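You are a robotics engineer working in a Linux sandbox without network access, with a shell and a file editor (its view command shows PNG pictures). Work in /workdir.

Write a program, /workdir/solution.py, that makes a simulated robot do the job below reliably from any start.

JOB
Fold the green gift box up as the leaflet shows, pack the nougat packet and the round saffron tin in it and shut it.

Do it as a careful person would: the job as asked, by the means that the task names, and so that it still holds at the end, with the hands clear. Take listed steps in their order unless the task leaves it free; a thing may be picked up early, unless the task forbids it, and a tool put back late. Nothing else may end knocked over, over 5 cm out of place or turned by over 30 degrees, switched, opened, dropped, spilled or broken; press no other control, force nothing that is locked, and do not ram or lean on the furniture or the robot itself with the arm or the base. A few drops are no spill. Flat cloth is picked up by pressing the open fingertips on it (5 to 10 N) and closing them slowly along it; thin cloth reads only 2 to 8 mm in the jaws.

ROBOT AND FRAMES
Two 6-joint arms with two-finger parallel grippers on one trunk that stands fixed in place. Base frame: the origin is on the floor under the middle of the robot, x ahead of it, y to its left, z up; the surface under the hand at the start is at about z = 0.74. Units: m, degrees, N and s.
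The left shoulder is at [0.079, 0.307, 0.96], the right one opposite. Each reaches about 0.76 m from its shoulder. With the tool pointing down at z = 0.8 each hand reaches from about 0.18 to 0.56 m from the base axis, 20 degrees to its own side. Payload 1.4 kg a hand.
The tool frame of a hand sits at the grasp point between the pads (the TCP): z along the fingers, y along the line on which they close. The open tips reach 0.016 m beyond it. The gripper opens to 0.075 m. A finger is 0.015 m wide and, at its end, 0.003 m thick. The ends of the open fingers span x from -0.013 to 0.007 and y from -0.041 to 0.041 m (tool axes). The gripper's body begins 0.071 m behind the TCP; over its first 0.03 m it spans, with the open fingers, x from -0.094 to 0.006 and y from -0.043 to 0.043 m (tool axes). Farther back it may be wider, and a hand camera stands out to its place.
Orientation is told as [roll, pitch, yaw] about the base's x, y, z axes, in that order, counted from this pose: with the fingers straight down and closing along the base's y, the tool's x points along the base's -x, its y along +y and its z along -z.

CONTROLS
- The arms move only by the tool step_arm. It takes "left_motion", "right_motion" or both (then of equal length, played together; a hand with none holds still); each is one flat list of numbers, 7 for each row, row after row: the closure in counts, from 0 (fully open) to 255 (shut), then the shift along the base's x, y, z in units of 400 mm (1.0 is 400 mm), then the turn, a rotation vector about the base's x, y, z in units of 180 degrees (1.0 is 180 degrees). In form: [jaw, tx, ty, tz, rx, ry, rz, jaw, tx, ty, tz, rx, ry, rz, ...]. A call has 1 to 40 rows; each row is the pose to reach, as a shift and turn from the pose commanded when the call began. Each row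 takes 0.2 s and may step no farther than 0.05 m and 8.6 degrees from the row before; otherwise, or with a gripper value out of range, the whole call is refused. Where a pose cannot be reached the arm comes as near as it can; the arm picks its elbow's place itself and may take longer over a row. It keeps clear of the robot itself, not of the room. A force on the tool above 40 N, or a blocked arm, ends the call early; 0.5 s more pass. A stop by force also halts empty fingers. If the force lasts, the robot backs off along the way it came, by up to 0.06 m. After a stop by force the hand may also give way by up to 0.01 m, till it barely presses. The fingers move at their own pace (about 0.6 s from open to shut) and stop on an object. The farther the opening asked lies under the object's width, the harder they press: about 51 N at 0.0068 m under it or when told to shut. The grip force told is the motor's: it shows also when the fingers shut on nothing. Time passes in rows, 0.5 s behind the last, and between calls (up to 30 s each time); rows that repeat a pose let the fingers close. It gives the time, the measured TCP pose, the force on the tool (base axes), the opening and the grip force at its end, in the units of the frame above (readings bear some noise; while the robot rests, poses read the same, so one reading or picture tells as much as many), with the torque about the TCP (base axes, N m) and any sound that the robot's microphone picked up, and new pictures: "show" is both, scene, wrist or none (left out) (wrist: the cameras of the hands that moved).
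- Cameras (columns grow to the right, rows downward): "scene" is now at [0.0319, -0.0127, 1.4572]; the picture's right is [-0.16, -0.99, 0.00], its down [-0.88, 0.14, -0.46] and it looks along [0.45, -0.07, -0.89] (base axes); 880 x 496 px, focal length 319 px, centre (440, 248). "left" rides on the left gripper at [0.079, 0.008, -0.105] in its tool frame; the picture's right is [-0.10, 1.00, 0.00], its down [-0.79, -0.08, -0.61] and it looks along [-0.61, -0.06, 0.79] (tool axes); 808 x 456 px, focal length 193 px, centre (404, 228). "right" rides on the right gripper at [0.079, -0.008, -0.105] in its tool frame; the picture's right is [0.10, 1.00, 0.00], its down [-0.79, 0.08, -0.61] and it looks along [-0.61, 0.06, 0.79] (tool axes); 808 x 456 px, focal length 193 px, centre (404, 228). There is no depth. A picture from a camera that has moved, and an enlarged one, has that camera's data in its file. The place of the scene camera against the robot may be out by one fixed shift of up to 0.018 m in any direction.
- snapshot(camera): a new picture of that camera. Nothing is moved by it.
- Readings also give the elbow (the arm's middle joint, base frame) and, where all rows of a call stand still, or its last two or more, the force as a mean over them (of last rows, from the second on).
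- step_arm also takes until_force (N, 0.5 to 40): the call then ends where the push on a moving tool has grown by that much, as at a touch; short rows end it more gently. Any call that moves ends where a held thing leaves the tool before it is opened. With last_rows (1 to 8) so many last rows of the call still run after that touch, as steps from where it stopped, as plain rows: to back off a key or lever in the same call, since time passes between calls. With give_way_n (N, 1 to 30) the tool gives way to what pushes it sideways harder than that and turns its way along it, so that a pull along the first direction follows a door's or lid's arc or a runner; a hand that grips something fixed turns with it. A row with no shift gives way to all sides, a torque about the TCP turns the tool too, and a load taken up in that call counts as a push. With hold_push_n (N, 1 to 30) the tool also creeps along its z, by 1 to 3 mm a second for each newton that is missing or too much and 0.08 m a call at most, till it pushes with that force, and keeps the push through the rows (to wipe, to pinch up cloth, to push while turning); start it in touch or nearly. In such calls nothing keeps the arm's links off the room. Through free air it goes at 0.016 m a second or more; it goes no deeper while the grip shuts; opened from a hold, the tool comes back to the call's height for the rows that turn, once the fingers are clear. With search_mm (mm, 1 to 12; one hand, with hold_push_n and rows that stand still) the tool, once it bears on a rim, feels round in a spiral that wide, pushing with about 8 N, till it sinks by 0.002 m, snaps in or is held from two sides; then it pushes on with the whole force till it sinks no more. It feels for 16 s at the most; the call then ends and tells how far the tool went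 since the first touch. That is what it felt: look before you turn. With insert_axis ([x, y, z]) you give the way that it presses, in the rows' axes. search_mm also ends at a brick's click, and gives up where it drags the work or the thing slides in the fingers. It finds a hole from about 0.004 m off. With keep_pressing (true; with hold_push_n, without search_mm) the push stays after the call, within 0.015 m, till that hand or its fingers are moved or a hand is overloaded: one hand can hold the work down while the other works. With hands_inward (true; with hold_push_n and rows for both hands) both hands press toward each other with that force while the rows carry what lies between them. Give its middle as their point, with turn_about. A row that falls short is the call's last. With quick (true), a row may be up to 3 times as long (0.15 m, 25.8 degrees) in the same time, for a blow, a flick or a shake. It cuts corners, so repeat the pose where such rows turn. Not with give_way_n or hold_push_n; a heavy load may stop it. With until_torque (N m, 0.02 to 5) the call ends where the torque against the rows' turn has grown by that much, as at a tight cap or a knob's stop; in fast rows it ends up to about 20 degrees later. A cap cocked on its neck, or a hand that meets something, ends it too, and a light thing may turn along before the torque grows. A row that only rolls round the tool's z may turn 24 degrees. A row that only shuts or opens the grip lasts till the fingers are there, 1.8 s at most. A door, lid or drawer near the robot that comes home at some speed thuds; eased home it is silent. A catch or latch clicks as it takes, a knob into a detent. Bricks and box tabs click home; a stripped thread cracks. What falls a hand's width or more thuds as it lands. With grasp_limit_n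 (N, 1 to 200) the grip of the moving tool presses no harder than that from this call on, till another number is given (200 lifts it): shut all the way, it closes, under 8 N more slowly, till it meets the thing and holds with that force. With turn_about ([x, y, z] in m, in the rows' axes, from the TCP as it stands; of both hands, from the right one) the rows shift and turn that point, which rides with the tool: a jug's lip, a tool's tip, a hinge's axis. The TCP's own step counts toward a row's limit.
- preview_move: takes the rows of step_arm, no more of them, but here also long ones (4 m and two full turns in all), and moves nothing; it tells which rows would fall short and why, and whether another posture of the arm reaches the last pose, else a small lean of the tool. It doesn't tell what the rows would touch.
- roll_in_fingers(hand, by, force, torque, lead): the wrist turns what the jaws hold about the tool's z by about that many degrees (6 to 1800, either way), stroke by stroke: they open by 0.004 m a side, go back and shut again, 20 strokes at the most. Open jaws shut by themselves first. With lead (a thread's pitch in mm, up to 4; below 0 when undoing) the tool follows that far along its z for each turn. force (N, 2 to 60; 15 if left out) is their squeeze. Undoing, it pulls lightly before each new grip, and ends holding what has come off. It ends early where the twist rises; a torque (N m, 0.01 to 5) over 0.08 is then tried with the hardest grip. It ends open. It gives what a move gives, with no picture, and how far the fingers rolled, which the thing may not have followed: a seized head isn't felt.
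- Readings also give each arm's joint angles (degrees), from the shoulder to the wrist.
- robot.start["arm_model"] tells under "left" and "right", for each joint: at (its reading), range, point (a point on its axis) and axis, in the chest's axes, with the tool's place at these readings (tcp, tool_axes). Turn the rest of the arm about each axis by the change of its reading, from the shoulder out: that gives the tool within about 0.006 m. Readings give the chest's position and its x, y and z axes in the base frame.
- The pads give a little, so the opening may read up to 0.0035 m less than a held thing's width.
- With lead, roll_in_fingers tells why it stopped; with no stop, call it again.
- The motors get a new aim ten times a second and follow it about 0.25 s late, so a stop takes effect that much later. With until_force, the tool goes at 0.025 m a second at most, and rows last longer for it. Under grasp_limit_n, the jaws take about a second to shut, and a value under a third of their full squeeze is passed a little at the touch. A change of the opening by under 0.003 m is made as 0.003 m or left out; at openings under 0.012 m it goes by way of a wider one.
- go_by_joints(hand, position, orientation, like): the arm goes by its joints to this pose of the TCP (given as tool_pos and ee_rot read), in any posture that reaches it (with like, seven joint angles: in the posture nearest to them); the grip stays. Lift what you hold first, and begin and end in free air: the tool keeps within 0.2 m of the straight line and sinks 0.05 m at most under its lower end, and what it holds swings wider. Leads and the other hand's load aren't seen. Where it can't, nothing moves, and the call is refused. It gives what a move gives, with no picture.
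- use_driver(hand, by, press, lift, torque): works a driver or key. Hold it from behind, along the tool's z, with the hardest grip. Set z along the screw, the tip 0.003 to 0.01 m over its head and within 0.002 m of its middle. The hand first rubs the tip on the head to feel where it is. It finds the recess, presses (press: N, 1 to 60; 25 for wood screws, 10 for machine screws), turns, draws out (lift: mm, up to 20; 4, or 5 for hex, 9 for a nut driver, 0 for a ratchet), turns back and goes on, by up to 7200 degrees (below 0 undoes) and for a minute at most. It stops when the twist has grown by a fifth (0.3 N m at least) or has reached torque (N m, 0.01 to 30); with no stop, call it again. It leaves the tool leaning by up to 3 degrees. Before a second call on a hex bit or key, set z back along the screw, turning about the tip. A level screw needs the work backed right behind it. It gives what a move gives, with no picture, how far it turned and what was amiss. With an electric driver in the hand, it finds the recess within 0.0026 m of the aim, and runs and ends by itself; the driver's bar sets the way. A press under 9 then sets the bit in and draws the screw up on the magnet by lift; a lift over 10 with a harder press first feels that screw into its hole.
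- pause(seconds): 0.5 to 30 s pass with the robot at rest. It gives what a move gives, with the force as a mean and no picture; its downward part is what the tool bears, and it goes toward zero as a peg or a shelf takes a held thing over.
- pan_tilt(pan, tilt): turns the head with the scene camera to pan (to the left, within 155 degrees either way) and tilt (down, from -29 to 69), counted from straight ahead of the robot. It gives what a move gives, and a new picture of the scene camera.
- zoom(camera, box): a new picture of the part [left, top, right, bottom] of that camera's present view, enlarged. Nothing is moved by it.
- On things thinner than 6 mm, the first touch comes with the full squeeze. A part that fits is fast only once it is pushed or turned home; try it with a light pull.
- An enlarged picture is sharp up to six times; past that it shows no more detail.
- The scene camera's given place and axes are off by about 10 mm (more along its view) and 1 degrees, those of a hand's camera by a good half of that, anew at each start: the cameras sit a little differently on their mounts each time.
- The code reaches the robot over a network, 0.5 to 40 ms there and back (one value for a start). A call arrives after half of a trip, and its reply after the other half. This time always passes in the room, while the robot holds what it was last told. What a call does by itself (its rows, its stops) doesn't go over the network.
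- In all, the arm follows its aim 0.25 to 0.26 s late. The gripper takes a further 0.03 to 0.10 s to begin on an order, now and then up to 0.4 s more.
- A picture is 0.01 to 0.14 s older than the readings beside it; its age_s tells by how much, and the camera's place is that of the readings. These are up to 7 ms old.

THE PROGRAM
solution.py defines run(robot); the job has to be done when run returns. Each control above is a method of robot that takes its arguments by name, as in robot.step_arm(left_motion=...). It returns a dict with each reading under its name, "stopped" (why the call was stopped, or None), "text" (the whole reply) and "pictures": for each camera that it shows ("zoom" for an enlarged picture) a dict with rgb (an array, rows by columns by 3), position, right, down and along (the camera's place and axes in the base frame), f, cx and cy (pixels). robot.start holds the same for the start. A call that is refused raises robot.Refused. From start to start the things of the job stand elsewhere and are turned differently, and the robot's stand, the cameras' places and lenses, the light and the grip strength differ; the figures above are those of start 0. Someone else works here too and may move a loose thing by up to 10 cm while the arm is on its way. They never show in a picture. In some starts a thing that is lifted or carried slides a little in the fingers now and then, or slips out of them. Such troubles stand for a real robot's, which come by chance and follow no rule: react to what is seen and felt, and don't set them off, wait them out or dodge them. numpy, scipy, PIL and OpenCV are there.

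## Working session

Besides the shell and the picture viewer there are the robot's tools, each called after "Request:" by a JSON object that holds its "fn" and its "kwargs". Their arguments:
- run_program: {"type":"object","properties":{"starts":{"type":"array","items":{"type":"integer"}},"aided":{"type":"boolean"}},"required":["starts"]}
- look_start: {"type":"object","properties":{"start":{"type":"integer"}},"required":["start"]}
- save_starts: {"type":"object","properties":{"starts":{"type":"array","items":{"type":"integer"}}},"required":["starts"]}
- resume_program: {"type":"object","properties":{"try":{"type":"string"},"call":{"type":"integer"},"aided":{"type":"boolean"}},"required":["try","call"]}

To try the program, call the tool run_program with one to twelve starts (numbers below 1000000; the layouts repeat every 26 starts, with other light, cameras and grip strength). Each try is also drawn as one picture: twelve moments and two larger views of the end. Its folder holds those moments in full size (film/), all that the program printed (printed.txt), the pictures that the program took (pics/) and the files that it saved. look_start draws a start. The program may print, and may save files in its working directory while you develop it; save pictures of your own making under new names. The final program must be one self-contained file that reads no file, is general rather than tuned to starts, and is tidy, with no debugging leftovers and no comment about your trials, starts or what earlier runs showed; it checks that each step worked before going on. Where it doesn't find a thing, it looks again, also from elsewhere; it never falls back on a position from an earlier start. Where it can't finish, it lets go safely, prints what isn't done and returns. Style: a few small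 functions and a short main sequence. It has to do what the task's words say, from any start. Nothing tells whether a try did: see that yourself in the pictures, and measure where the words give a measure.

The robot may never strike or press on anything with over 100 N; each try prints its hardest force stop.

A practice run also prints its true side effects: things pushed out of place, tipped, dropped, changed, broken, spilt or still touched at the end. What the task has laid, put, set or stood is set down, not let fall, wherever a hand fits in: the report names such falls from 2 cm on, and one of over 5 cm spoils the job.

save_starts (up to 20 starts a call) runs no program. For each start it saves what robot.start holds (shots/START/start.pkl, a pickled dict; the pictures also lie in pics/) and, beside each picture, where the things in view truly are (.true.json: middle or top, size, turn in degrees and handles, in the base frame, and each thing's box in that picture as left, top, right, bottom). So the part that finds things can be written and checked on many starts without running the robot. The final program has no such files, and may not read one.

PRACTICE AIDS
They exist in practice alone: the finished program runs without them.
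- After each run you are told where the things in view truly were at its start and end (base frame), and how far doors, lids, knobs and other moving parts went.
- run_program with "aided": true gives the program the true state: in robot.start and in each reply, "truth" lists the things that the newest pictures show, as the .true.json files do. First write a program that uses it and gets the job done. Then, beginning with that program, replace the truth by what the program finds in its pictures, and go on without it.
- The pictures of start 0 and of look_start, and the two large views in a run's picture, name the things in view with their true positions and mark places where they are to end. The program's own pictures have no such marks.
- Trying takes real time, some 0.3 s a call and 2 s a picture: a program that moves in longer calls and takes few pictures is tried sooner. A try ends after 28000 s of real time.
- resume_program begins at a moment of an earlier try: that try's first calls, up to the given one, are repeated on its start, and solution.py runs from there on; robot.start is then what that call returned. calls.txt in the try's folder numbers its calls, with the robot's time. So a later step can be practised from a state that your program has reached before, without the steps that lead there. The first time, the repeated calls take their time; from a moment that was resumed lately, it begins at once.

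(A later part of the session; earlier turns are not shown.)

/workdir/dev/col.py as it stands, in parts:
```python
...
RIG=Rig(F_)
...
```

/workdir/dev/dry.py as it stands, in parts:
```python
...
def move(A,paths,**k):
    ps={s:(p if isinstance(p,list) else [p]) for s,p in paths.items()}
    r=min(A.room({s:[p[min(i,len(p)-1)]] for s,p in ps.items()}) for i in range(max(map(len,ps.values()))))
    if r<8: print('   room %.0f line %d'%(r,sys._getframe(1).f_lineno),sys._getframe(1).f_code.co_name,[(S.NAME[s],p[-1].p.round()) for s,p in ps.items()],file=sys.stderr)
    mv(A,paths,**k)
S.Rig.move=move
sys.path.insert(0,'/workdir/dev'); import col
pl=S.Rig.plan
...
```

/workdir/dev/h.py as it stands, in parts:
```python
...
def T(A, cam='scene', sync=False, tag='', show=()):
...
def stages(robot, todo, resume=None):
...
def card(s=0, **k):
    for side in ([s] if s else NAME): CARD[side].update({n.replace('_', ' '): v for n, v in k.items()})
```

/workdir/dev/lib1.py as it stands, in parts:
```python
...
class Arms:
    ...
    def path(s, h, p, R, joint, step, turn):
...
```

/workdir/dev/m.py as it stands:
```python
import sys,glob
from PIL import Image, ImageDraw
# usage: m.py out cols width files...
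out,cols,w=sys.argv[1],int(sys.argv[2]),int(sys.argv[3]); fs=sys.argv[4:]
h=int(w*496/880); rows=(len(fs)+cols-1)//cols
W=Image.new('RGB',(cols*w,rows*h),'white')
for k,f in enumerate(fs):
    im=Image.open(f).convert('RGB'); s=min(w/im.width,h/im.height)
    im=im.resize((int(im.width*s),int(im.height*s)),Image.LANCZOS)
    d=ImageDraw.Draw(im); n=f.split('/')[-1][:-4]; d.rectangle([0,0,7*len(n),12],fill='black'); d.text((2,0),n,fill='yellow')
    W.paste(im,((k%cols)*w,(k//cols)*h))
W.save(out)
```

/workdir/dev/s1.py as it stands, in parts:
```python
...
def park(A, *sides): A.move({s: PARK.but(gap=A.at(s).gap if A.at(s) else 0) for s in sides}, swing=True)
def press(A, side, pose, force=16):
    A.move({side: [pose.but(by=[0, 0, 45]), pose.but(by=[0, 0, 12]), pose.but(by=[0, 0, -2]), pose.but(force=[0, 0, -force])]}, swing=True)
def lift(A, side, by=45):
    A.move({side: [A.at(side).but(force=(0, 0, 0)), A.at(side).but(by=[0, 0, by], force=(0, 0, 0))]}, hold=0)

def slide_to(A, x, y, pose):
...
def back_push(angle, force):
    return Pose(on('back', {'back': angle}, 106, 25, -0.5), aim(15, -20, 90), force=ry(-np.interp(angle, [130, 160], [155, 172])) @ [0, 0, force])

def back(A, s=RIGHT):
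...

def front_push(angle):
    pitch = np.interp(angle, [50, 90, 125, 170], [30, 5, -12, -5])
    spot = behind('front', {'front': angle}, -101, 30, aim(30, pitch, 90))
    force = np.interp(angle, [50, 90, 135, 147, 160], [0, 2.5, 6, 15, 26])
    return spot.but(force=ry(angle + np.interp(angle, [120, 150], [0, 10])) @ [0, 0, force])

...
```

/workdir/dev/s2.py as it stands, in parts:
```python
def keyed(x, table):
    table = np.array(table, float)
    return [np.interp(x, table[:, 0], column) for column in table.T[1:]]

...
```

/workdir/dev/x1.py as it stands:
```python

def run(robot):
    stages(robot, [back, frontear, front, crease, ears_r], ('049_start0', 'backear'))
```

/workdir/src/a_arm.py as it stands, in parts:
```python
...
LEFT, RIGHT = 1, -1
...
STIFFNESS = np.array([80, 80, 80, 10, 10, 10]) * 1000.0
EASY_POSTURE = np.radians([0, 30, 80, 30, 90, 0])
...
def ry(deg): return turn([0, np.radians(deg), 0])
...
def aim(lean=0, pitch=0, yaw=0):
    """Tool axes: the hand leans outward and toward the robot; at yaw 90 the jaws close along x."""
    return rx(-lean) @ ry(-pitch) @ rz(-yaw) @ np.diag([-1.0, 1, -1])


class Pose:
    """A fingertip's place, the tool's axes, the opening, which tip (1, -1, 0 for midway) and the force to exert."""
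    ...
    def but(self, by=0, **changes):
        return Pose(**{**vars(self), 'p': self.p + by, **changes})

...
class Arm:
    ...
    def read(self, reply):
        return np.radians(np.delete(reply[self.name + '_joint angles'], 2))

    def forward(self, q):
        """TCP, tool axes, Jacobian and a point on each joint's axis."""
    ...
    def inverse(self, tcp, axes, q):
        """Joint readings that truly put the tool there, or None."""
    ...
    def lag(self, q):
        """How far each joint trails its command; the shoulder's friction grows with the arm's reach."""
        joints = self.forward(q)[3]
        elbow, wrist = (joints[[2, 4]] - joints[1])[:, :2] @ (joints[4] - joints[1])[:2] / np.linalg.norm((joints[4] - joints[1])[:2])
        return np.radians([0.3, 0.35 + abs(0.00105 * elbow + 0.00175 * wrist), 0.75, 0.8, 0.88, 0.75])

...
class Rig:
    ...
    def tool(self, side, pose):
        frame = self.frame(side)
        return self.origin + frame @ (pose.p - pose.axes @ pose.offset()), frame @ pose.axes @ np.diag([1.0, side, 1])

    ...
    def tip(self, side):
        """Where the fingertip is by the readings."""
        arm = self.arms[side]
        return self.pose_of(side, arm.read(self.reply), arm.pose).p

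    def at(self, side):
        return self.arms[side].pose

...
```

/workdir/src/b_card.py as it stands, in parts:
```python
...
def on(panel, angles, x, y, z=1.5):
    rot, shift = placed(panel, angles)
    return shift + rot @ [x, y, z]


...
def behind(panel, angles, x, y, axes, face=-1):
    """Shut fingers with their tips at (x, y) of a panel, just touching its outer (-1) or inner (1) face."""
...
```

```bash
cd /workdir; head -34 runs/064_start0/printed.txt | cut -c1-110
```

```text
T44  BW=97 L=19 RBE=21 RLW=-10 box [0. 0. 2.] 0.0 tilt 0 | l[-10.   6.  -3.] w0 r[ 1. -1.  3.] w2
T48  BW=128 L=19 RLW=-17 box [-8. -2.  2.] 2.0 tilt 0 | l[-2. -0. -1.] w0 r[-6.  2.  1.] w2
T50  BW=148 L=-20 LBE=-27 RBE=-28 RLW=-13 box [-6.  0.  1.] 3.0 tilt 0 | l[-2.  1.  0.] w0 r[-4. -0.  5.] w2
T55  BW=162 L=-19 LBE=-77 RBE=-77 RLW=-3 box [-6.  0.  1.] 3.0 tilt 0 | l[-5.  1. -7.] w0 r[ 1. -2. -0.] w60
T57  BW=97 L=-18 LBE=-41 RBE=-41 RLW=-3 box [-9. -2.  1.] 2.0 tilt 0 | l[-4.  0. -2.] w0 r[ 1. -2. -0.] w60
T59  L=-18 LBE=-41 RBE=-41 RLW=-3 box [-9. -1.  1.] 3.0 tilt 0 | l[-1.  1. -4.] w0 r[ 2. -2. -0.] w60
T61  LBE=-41 RBE=-41 RLW=-3 box [-9. -1.  1.] 3.0 tilt 0 | l[-2. -1.  0.] w0 r[-1.  1.  0.] w60
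== back ends at call 61
T65  BW=88 L=-18 LBE=-41 RBE=-41 RLW=-3 box [-18.   0.   1.] 2.0 tilt 0 | l[ 3. -1. -0.] w70 r[-0.  1.  2.] w6
T69  BW=88 L=-18 LBE=-41 RBE=-41 RLW=-3 box [-9. -1.  1.] 2.0 tilt 0 | l[ 1. -1.  1.] w70 r[-1.  1.  2.] w60
T73  BW=88 L=-18 LBE=-41 RBE=-41 RLW=-3 box [-2. -2.  1.] 2.0 tilt 0 | l[ 1. -0.  0.] w70 r[-0.  0.  3.] w60
T76  BW=88 L=-18 LBE=-41 RBE=-41 box [0. 0. 1.] 0.0 tilt 0 | l[-6.  1. -1.] w70 r[0. 0. 4.] w60
T80 up BW=88 LBE=-41 RFE=18 box [0. 0. 1.] 0.0 tilt 0 | l[-6.  1. -1.] w70 r[ 0. -5. -2.] w71
T82  BW=88 LBE=-41 RFE=7 box [0. 1. 1.] 0.0 tilt 0 | l[-6.  1. -1.] w70 r[-4.  0.  0.] w40
T90 up BW=88 LBE=-41 RFE=30 box [0. 0. 1.] 0.0 tilt 0 | l[-6.  2. -1.] w70 r[ 3. -9.  1.] w70
T92  BW=88 LBE=-41 RFE=20 box [0. 0. 1.] 0.0 tilt 0 | l[-7.  2. -1.] w70 r[-5.  2. -3.] w40
T95  BW=88 LBE=-41 RFE=46 box [0. 0. 1.] 0.0 tilt 0 | l[-7.  2. -1.] w70 r[ 2. -1. -0.] w2
T97  BW=88 FW=47 LBE=-41 RBE=-41 RFE=46 box [0. 0. 1.] 0.0 tilt 0 | l[-7.  2. -1.] w70 r[-1.  3. -5.] w2
== frontear ends at call 97
T100  BW=88 FW=44 RBE=-41 RFE=44 RLW=-3 box [-1.  4.  4.] 2.0 tilt 3 | l[-2.  1. -2.] w40 r[0. 0. 1.] w2
T105  BW=89 FW=105 LBE=-32 RBE=-40 RFE=24 RLW=-3 ROW=-5 RWT=2 box [22. -6.  5.] -1.0 tilt 2 | l[15. -6. -3.] w
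T110  LBE=-32 RBE=-40 RFE=24 RLW=-3 box [-6.  2.  1.] 0.0 tilt 0 | l[-2. -2. -1.] w40 r[1. 1. 0.] w41
== front ends at call 110
T112  BW=88 FW=53 L=-18 LBE=-32 RBE=-40 RLW=-3 box [ 2. -1.  1.] 0.0 tilt 0 | l[-7.  2. -2.] w0 r[1. 2. 0.] w4
T114  BW=88 FW=48 LBE=-32 RFE=-6 box [0. 0. 1.] 0.0 tilt 0 | l[-7.  2. -2.] w0 r[ 4.  2. -0.] w0
T116  BW=88 FW=48 LBE=-32 RFE=4 box [0. 0. 1.] 0.0 tilt 0 | l[-7.  2. -2.] w0 r[ 1. -1. -2.] w0
  !118 ['stops so far: 1, the hardest at 49 N', 'stopped in row 34 (right hand): the force on the tool passed 
FAILED a move ended early: stopped in row 34 (right hand): the force on the tool passed its limit at 49 N (the
```

```bash
cd /workdir; tail -6 runs/064_start0/calls.txt | cut -c1-260; ls runs/064_start0/film; python3 dev/m.py pics/a.png 2 800 $(ls runs/064_start0/film/* | tail -3) $(ls runs/064_start0/pics/*.png | tail -1)
```

```text
115 255.2 s step_arm
116 255.2 s snapshot
117 259.3 s step_arm
118 266.5 s step_arm
119 267.2 s go_by_joints
120 268.0 s go_by_joints
00_79s.png
01_93s.png
02_101s.png
03_115s.png
04_134s.png
05_149s.png
06_159s.png
07_186s.png
08_209s.png
09_233s.png
10_247s.png
11_268s.png
```

View /workdir/pics/a.png

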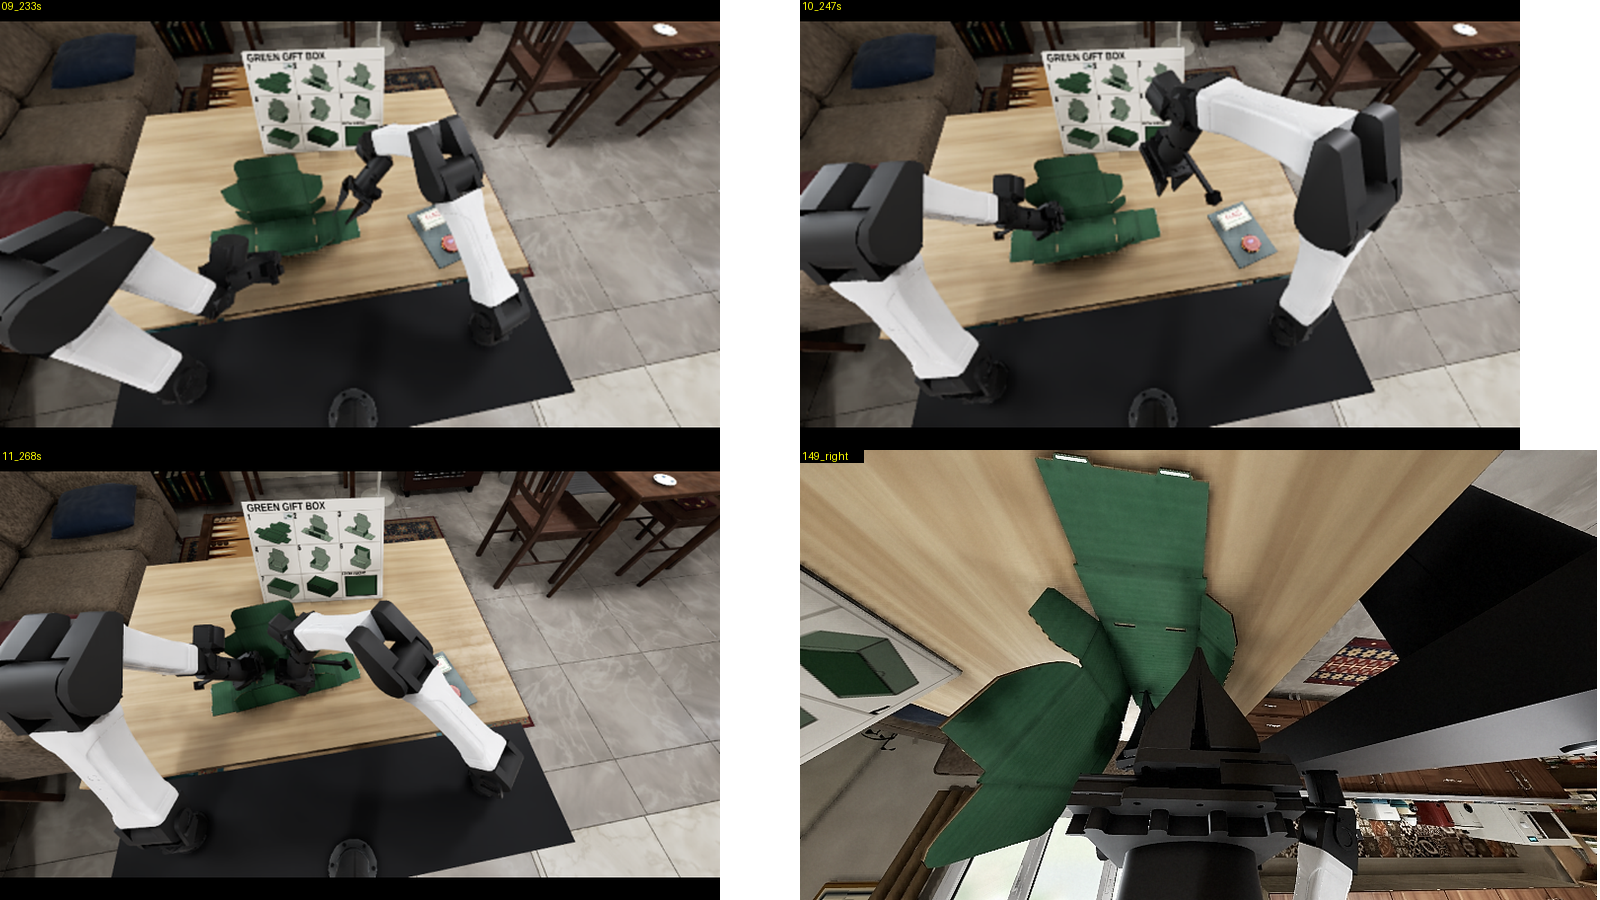

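```bash
cd /workdir; cat > /tmp/c.py <<'E'
import sys; sys.path.insert(0,'/workdir/dev')
from col import *
print(np.degrees(RIG.arms[-1].limits.T))
def rep(s,p,x,y,tag):
    RIG.origin=np.array([x,y,740.]); a=RIG.arms[s]; q=a.inverse(*RIG.tool(s,p),EASY_POSTURE)
    if q is None: print(tag,s,x,y,None); return
    J=a.forward(q)[2]; fr=a.lag(q)*STIFFNESS; G=np.linalg.inv(J.T)[:3]*fr
    worst=max(np.linalg.norm(G@np.array(sg)) for sg in np.stack(np.meshgrid(*[[-1,1]]*6),-1).reshape(-1,6))
    print(tag,s,x,y,np.degrees(q).round(0),'friction force %.0f'%worst)
for lean,pitch in ((30,-12),(30,0),(45,-12),(45,0)):
    p=behind('front',{'front':135},-101,30,aim(lean,pitch,90))
    for x,y in ((415,130),(385,130),(385,210)): rep(-1,p,x,y,(lean,pitch))
    for x,y in ((415,130),(415,210)): rep(1,p,x,y,(lean,pitch))
rep(1,back_push(160,0),385,130,'backpush'); rep(1,back_push(160,0),385,210,'backpush'); rep(1,Pose([28,68,3],aim(35,13,90)),415,130,'hold'); rep(-1,Pose([28,68,3],aim(35,13,90)),415,130,'hold');rep(-1,Pose([28,68,3],aim(35,13,90)),415,210,'hold')
E
python3 /tmp/c.py
```

```text
[[-148.  -88.    2.  -88.    2. -118.]
 [ 173.  118.  175.   88.  178.  118.]]
(30, -12) -1 415 130 [ 44.  59.  61.  48.  60. -46.] friction force 21
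(30, -12) -1 385 130 [ 46.  53.  72.  41.  61. -43.] friction force 17
(30, -12) -1 385 210 [ 52.  72.  35.  56.  62. -37.] friction force 46
(30, -12) 1 415 130 [ 14.  36. 103.  47.  58. -81.] friction force 12
(30, -12) 1 415 210 [  2.  36. 103.  53.  60. -95.] friction force 12
(30, 0) -1 415 130 [ 47.  49.  80.  28.  70. -39.] friction force 16
(30, 0) -1 385 130 [ 50.  45.  88.  24.  71. -36.] friction force 14
(30, 0) -1 385 210 [ 55.  59.  61.  34.  73. -31.] friction force 21
(30, 0) 1 415 130 [ 15.  26. 119.  26.  61. -73.] friction force 11
(30, 0) 1 415 210 [  1.  26. 119.  34.  60. -88.] friction force 10
(45, -12) -1 415 130 [ 40.  51.  81.  25.  48. -46.] friction force 15
(45, -12) -1 385 130 [ 43.  47.  91.  18.  49. -43.] friction force 14
(45, -12) -1 385 210 [ 49.  58.  70.  23.  52. -36.] friction force 18
(45, -12) 1 415 130 [  7.  38. 105.  47.  45. -92.] friction force 12
(45, -12) 1 415 210 [  -5.   41.  101.   60.   48. -109.] friction force 12
(45, 0) -1 415 130 [ 43.  44.  97.   5.  59. -37.] friction force 13
(45, 0) -1 385 130 [ 46.  40. 105.  -0.  60. -35.] friction force 12
(45, 0) -1 385 210 [ 52.  50.  85.   6.  64. -29.] friction force 15
(45, 0) 1 415 130 [  8.  28. 122.  23.  45. -79.] friction force 11
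(45, 0) 1 415 210 [ -6.  31. 117.  39.  45. -99.] friction force 11
backpush 1 385 130 [ 20.  50.  83.  62.  70. -75.] friction force 15
backpush 1 385 210 [  9.  47.  89.  63.  73. -86.] friction force 13
hold 1 415 130 [  6.  33. 123.   5.  58. -74.] friction force 10
hold -1 415 130 [ 41.  48.  95.   3.  74. -40.] friction force 13
hold -1 415 210 [ 48.  59.  74.  12.  78. -34.] friction force 17
```

```bash
cd /workdir; for d in runs/0[0-4]*; do n=$(grep -ciE "FW=|front wall" $d/printed.txt); echo -n "$(basename $d|cut -c1-3):$n "; done; echo; grep -lE "FW=" runs/0[0-4]*/printed.txt | head -20; cat dev/e5.py dev/e6.py | cut -c1-220
```

```text
001:0 003:0 004:0 005:0 006:0 006:0 007:0 008:0 009:0 010:0 011:0 012:0 013:0 014:0 015:0 016:0 017:0 018:0 019:0 020:0 021:0 022:6 023:10 024:8 025:14 026:9 027:14 028:8 029:0 030:0 031:12 032:12 033:0 034:0 035:0 036:0 037:0 038:0 039:0 040:3 041:0 042:0 043:0 044:0 045:0 046:0 047:0 048:0 049:0 
runs/022_start0/printed.txt
runs/023_start0/printed.txt
runs/024_start0/printed.txt
runs/025_start0/printed.txt
runs/026_start0/printed.txt
runs/027_start0/printed.txt
runs/028_start0/printed.txt
runs/031_start0/printed.txt
runs/032_start0/printed.txt
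import re
def run(robot):
    A = Arms(robot, off={h: np.zeros(6) for h in HANDS}); rng = np.random.default_rng(0); D = []
    K = A.K['right']
    def probe(path):
        p0, Ra = K.fk(A.qc['right'])[:2]
        m = [float(x) for p, R in path for x in [255, *((np.array(p) - p0) / 0.4), *(rotv(R @ Ra.T) / np.pi)]]
        try: t = robot.preview_move(right_motion=m)['text']
        except robot.Refused as e: t = 'REF ' + str(e)
        D.append((A.qc['left'].copy(), qread(A.last, 'left'), path, t))
    home = W([60, -300, 150], rpy(0, 0, 30))
    for lp, lR, w in [([30, 60, 40], rpy(0, 0, -45), 0), ([30, 60, 40], RX(-35) @ rpy(0, 0, -90), 0), ([30, 60, 40], RX(-30) @ RY(-20) @ rpy(), 75), ([60, 0, 60], RY(-30) @ rpy(0, 0, -20), 0), ([100, 400, 150], rpy(), 0)
        A.go(left=W(lp, lR, w), right=home, joint=True, quiet=True)
        n = 0
        while n < 60:
            R = RX(rng.uniform(-15, 55)) @ RY(rng.uniform(-45, 10)) @ rpy(0, 0, rng.uniform(-30, 110))
            if lp[1] > 300:
                a = np.array([0.4, rng.uniform(-0.2, 0.15), rng.uniform(0.755, 0.9)]); d = np.array([-1, 0, 0.])
            else:
                a = np.array([rng.uniform(0.28, 0.5), -0.22, rng.uniform(0.755, 0.88)]); d = np.array([0, 1, 0.])
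            if K.ik(a, R, np.radians([0, 30, 80, 30, 90, 0]))[1] > 1e-3: continue
            probe([(a + d * s, R) for s in np.arange(0, 0.38, 0.01)]); n += 1
    pickle.dump(D, open('probe.pkl', 'wb'))
    print(D[0][3]); print(D[-1][3])
def chain(a, b, c, l=59.5):
    t = np.radians(np.cumsum([a, b, c])); L = np.array([59, 7, l])
    return 93 + L @ np.cos(t), L @ np.sin(t), t[-1]
def run(robot):
    A = Arms(robot)
    h = W([0, 75, 40], RX(-40) @ rpy(0, 0, -90))
    def R(t): return RX(t) @ RY(-10) @ rpy()
    A.go(left=h, right=W([0, -232, 25], R(3)), quiet=True)
    A.press('left', h.but(p=[0, 75, 3]), 16)
    for w, f, top, over, step, F in [(30, -1, 16, 0, 8, 3), (30, -1, 16, 25, 8, 3), (30, 1, 16, 25, 8, 3), (30, -1, 22, 25, 8, 2.5), (30, -1, 30, 25, 8, 2)]:
        print('TRIAL', w, f, top, over, step, F)
        s = W([0, -230, 25], R(5 if f < 0 else -3), w, f); t0 = 5 if f < 0 else -3
        A.go(right=s, quiet=True)
        A.go(right=[s.but(p=[0, -228, 8]), s.but(p=[0, -228, -3]), s.but(p=[0, -228, 0], F=[0, 0, -4]), s.but(p=[0, -219, 0], F=[0, 2.5, -4]), s.but(p=[0, -219, 0], F=[0, 4.5, -4])], step=4, quiet=True)
        def at(a):
            b = min(0.8 * a, 17)
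            y, z, t = chain(a, b, b); k = min(1, a / 16); FF = 4 + k * (F - 4); u = np.arctan2(z, y - 93)
            return s.but(p=[0, -y - 0.5, z], R=R(t0 - k * over), F=[0, FF * np.cos(u), -FF * np.sin(u)])
        A.go(right=[s.but(p=[0, -219, 0], F=[0, 4, -2]), s.but(p=[0, -219, 0], F=[0, 4, 0])] + [at(b) for b in np.arange(2, top + 0.1, 2)], step=20, turn=8, hold=0); A.look(cam='right')
        A.go(right=[A.at['right'].but(d=[0, -30, 10], F=[0, 0, 0]), s.but(p=[0, -240, 60])], quiet=True); A.look(cam='right')
        A.go(right=[s.but(p=[0, -210, 65]), s.but(p=[0, -210, 0]), s.but(p=[0, -210, 0], F=[0, 0, -3]), s.but(p=[0, -210, 30])], quiet=True)
```

```bash
cd /workdir; for n in 022 023 025 031 032; do echo "== $n"; cut -c1-130 runs/${n}_start0/printed.txt | head -14; done; sed -n '/^def run/,$p' runs/025_start0/solution.py | cut -c1-240
```

```text
== 022
[-2.  20.5  2.3]
[18.4 22.1  1.1]
T4  box [14.  0.  1.] 0.0 tilt 0 | l[-27.   2.  -2.] w70 r[-1. -0. -1.] w0
[38.2 22.2  0.6]
T6  box [32. -1.  1.] 0.0 tilt 0 | l[-27.   2.  -2.] w70 r[-1. -0. -1.] w0
T9  box [-8. -1.  2.] 0.0 tilt 0 | l[-1. -2.  1.] w70 r[-1. -1. -1.] w0
== slide ends at call 9
T11  box [0. 1. 2.] 0.0 tilt 0 | l[-2. -2.  1.] w70 r[-5.  5. -0.] w0
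T15  LFE=5 box [ 0. -1.  2.] 0.0 tilt 0 | l[  7. -20.  -7.] w0 r[-5.  5. -0.] w0
T17  LFE=5 box [ 0. -1.  2.] 0.0 tilt 0 | l[-1.  1. -1.] w0 r[-5.  5. -0.] w0
T20  LFE=5 box [0. 0. 1.] 0.0 tilt 0 | l[-2.  1. -1.] w0 r[-3.  4. -1.] w40
== pry ends at call 20
T22  LFE=7 box [0. 0. 1.] 0.0 tilt 0 | l[3. 6. 0.] w22 r[-3.  4. -2.] w40
T24  LFE=22 box [ 0. -1.  1.] 0.0 tilt 0 | l[-0.  5. -6.] w15 r[-3.  4. -2.] w40
== 023
T6  box [-12.  -1.   2.] -3.0 tilt 0 | l[-0.  1.  1.] w70 r[-1. -1. -1.] w0
== slide ends at call 6
T8  box [0. 0. 2.] 0.0 tilt 0 | l[-7.  3. -0.] w0 r[-1. -1. -1.] w0
T12  RFE=6 box [0. 0. 2.] 0.0 tilt 0 | l[-7.  3. -0.] w0 r[  4. -11.  -5.] w0
T14  RFE=6 box [0. 0. 2.] 0.0 tilt 0 | l[-7.  3. -0.] w0 r[-1.  1. -2.] w0
T17  RFE=6 box [0. 0. 1.] 0.0 tilt 0 | l[-5.  2. -1.] w40 r[-1.  1. -2.] w0
== pry ends at call 17
T19  RFE=6 box [0. 0. 1.] 0.0 tilt 0 | l[-5.  2. -0.] w40 r[ 3.  5. -2.] w22
T21  RFE=51 box [0. 0. 1.] 0.0 tilt 0 | l[-4.  3. -0.] w40 r[-0.  2. -2.] w15
T23  RFE=60 box [0. 0. 1.] 0.0 tilt 0 | l[-5.  3. -1.] w40 r[-0. -0. -1.] w3
T25  FW=46 RFE=62 box [0. 0. 1.] 0.0 tilt 0 | l[-5.  3. -0.] w40 r[-6.  3. -2.] w3
T27  FW=22 RFE=60 box [0. 0. 1.] 0.0 tilt 0 | l[-5.  3. -0.] w40 r[-5.  2. -3.] w3
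T30  FW=20 RFE=32 box [0. 0. 1.] 0.0 tilt 0 | l[-5.  3. -0.] w40 r[-1.  1. -3.] w14
T33  FW=37 RFE=32 box [ 6. -2.  2.] 4.0 tilt 0 | l[-4.  3. -1.] w40 r[-18.   9. -12.] w0
== 025
T6  box [-12.  -1.   1.] -2.0 tilt 0 | l[-0.  1.  1.] w70 r[-1. -1. -2.] w0
== slide ends at call 6
T8  box [0. 0. 1.] 0.0 tilt 0 | l[-5.  2. -0.] w70 r[-1. -1. -2.] w0
T12  RFE=6 box [0. 0. 1.] 0.0 tilt 0 | l[-6.  2. -0.] w70 r[  3. -11.  -7.] w0
T14  RFE=6 box [0. 0. 1.] 0.0 tilt 0 | l[-6.  3. -1.] w70 r[-1.  1. -2.] w0
== pry ends at call 14
T18  RFE=60 box [0. 0. 2.] 0.0 tilt 0 | l[-6.  2. -0.] w70 r[ 1. -0. -1.] w2
T20  FW=48 RFE=61 box [0. 0. 1.] 0.0 tilt 0 | l[-6.  3. -1.] w70 r[-3.  3. -4.] w2
T23  FW=47 RFE=60 box [1. 0. 2.] 1.0 tilt 0 | l[-1.  2. -4.] w40 r[-1.  4. -4.] w2
T25  FW=50 RFE=60 box [ 3. -3.  3.] 0.0 tilt 1 | l[6. 1. 0.] w4 r[ 2.  5. -2.] w2
T28  FW=55 RFE=33 box [ 3. -4.  3.] 0.0 tilt 1 | l[ 7. -1.  2.] w3 r[ 2.  0. -3.] w40
T30  FW=113 LOW=2 RFE=34 RIW=4 ROW=-14 RWT=7 box [ 21. -14.   8.] -1.0 tilt 3 | l[16. -9.  2.] w3 r[ 1.  2. -0.] w40
T32  FW=88 RFE=32 box [-1.  1.  3.] 0.0 tilt 2 | l[-3.  2. -3.] w3 r[ 1.  1. -0.] w40
== front ends at call 32
== 031
T5  box [-17. -28.   2.] -4.0 tilt 0 | l[ 0.  2. -5.] w70 r[-1. -1. -1.] w0
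T9  box [ 1. -5.  1.] -5.0 tilt 0 | l[ 1.  4. -2.] w70 r[-1. -0. -1.] w0
T13  box [0. 3. 2.] -5.0 tilt 0 | l[ 1.  4. -4.] w70 r[-2. -1. -1.] w0
== slide ends at call 13
T16  box [0. 0. 1.] 0.0 tilt 0 | l[-6.  1. -1.] w70 r[-1. -1. -1.] w0
T20  RFE=7 box [0. 0. 1.] 0.0 tilt 0 | l[-5.  1. -1.] w70 r[  6. -13.  -3.] w0
T22  RFE=7 box [0. 0. 1.] 0.0 tilt 0 | l[-5.  1. -1.] w70 r[ 0.  4. -3.] w0
== pry ends at call 22
T26  RFE=60 box [0. 0. 2.] 0.0 tilt 0 | l[-5.  1. -1.] w70 r[ 1. -2.  2.] w2
T28  FW=47 RFE=61 box [0. 0. 1.] 0.0 tilt 0 | l[-5.  1. -1.] w70 r[-1.  2. -3.] w2
T31  FW=46 RFE=61 box [1. 0. 2.] 0.0 tilt 0 | l[-3. -1. -2.] w40 r[-1.  3. -3.] w2
T33  BW=2 FW=49 RFE=60 box [ 5. -4.  4.] -1.0 tilt 2 | l[ 6. -2.  2.] w4 r[ 3.  4. -0.] w2
T37  BW=2 FW=54 RFE=34 box [ 6. -4.  4.] -1.0 tilt 2 | l[ 3. -2. -0.] w3 r[ 0.  1. -2.] w40
== front ends at call 37
== 032
T26  RFE=61 box [0. 0. 2.] 0.0 tilt 0 | l[-6.  1. -1.] w70 r[ 1. -2.  1.] w2
T28  FW=47 RFE=61 box [0. 0. 1.] 0.0 tilt 0 | l[-5.  1. -1.] w70 r[-2.  2. -4.] w2
T31  FW=46 RFE=61 box [1. 0. 2.] 0.0 tilt 0 | l[-1.  2. -2.] w40 r[-1.  2. -3.] w2
T33  BW=2 FW=49 RFE=60 box [ 7. -4.  4.] -1.0 tilt 2 | l[ 6. -0.  2.] w5 r[ 4.  4. -0.] w2
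T39  BW=2 FW=82 RFE=34 box [14. -4.  3.] 0.0 tilt 2 | l[ 7. -1.  2.] w4 r[2. 1. 0.] w40
== front ends at call 39
T42  BW=5 FW=65 RFE=34 ROW=-3 box [11. 10. 35.] 1.0 tilt 14 right back ear@[  95. -104.   34.] | l[8. 4. 2.] w2 r[-0.  1.  3.] w69
[ 87.  115.2  62.8]
T44  FW=75 RBE=6 RFE=34 ROW=-2 box [12. 13. 45.] 2.0 tilt 7 | l[6. 5. 2.] w2 r[ 2.  1. -3.] w2
T46  BW=112 FW=76 RFE=34 ROW=-2 box [-6. 11. 48.] 2.0 tilt 11 front wall@[-73.  12.  70.] right back ear@[ 40. -96.  98.] | l[-9. 
T48  BW=136 FW=67 L=-8 RBE=-2 RFE=34 ROW=-2 box [-8. 12. 43.] 1.0 tilt 13 front wall@[-80.  12.  58.] right back ear@[ 27. -98.  8
T50  BW=141 FW=84 L=-30 RBE=-9 RFE=34 ROW=-2 box [-12.  23.  48.] 3.0 tilt 25 front wall@[-81.  18.  48.] right back ear@[ 16. -92
T52  BW=86 FW=89 RBE=4 RFE=34 ROW=-2 box [ 5.  9. 51.] 2.0 tilt 8 front wall@[-54.  11.  79.] right back ear@[ 63. -99.  95.] | l[
T55  BW=69 FW=72 LOW=2 LWT=2 RFE=34 ROW=-2 box [ 1.  7. 34.] 1.0 tilt 17 | l[-1. -0.  4.] w2 r[-0.  0. -5.] w40
def run(robot):
    stages(robot, [slide, pry, front, back])
```

```bash
cd /workdir; cp dev/s1.py dev/s1_v2.py; python3 - <<'E'
s=open('dev/s1.py').read()
i=s.index('def front_push')
s=s[:i]+'''FRONT_HOLD = Pose([55, 35, 3], aim(35, 0, 90), 70)
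def front_edge(angle):
    r, lean, pitch, along, lifting = keyed(angle, [(0, 60, 15, 15, 7, 0), (20, 59, 18, 24, 6, 0.8), (40, 58, 25, 26, 4, 1.2), (60, 48, 33, 22, 1, 2), (100, 44, 35, 0, 0, 3)])
    return Pose(on('front', {'front': angle}, -56.5 - r, 35, 1 if angle < 45 else -2), aim(lean, pitch, 90), 50, -1, ry(angle) @ [along, 0, lifting])

def front_push(angle):
    pitch = np.interp(angle, [50, 90, 125, 170], [28, 8, -4, 0])
    spot = behind('front', {'front': angle}, -103, 35, aim(38, pitch, 90))
    force = np.interp(angle, [50, 90, 135, 147, 160], [0, 2.5, 6, 14, 22])
    return spot.but(force=ry(angle + np.interp(angle, [120, 150], [0, 10])) @ [0, 0, force])

def front_hold(A, s=RIGHT):
    slide_to(A, 415, A.origin[1], Pose([0, 0, 3], aim(0, 10), 70))
    press(A, -s, FRONT_HOLD, 20); T(A, sync=True)

def front(A, s=RIGHT):
    edge = front_edge(0).but(force=(0, 0, 0)); tip = edge.but(by=[-7, 0, 0])
    A.move({s: [tip.but(by=[0, 0, 30]), tip.but(by=[0, 0, 8])]}, swing=True, hold=0)
    A.move({s: [tip.but(by=[0, 0, -3]), tip.but(force=[0, 0, -2.5]), edge.but(force=[2.5, 0, -1.5]), edge.but(force=[7, 0, -2])]}, step=4); T(A, s)
    A.move({s: [edge.but(force=[7, 0, -1])] + [front_edge(a) for a in (5, 10, 15, 20)]}, step=6); T(A, s)
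    A.move({s: [front_edge(a) for a in (30, 40)]}, step=6); T(A, s)
    A.move({s: [front_edge(a) for a in (50, 60, 70, 80, 90, 100)]}, step=6); T(A, s)
    A.move({s: [front_edge(a).but(force=(0, 0, 0)) for a in (85, 70, 55)]}, hold=0)
    A.move({s: A.at(s).back(45)}, hold=0); T(A, s); card(front=52)

def crease(A, s=RIGHT):
    start = front_push(50).but(by=[-14, 0, 0], force=(0, 0, 0))
    A.move({s: [start.but(by=[-12, 15, 35]), start]})
    A.move({s: [front_push(a) for a in range(55, 136, 10)]}, step=7); T(A, s)
    A.move({s: [front_push(a) for a in (141, 147, 153, 160)]}, step=7, hold=10); T(A, s); print(A.reply['right_ft_force'])
    A.move({s: [front_push(a).but(force=front_push(a).force * max(0, a - 95) / 120) for a in range(150, 84, -13)] + [front_push(85).but(by=[-12, 0, 0], force=(0, 0, 0))]}, step=6); T(A, s)
    A.move({s: A.at(s).back(70)}); lift(A, -s, 70); card(front=95, front_ear=-43); park(A, LEFT, RIGHT); T(A, sync=True)
'''
open('dev/s1.py','w').write(s)
open('dev/x1.py','w').write('''
def run(robot):
    stages(robot, [front_hold, front, crease], ('033_start0', 'slide'))
''')
E
./b.sh src/a_arm.py src/b_card.py dev/h.py dev/s1.py dev/s2.py dev/x1.py; python3 dev/dry.py;  python3 dev/dry.py 210
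```

```text
[345, 50, 740.0]
   room 5 line 508 crease [('right', array([-15.,  35.,  22.]))]
ok
[390, 210.0, 740.0]
   room 6 line 508 crease [('right', array([-15.,  35.,  22.]))]
ok
```

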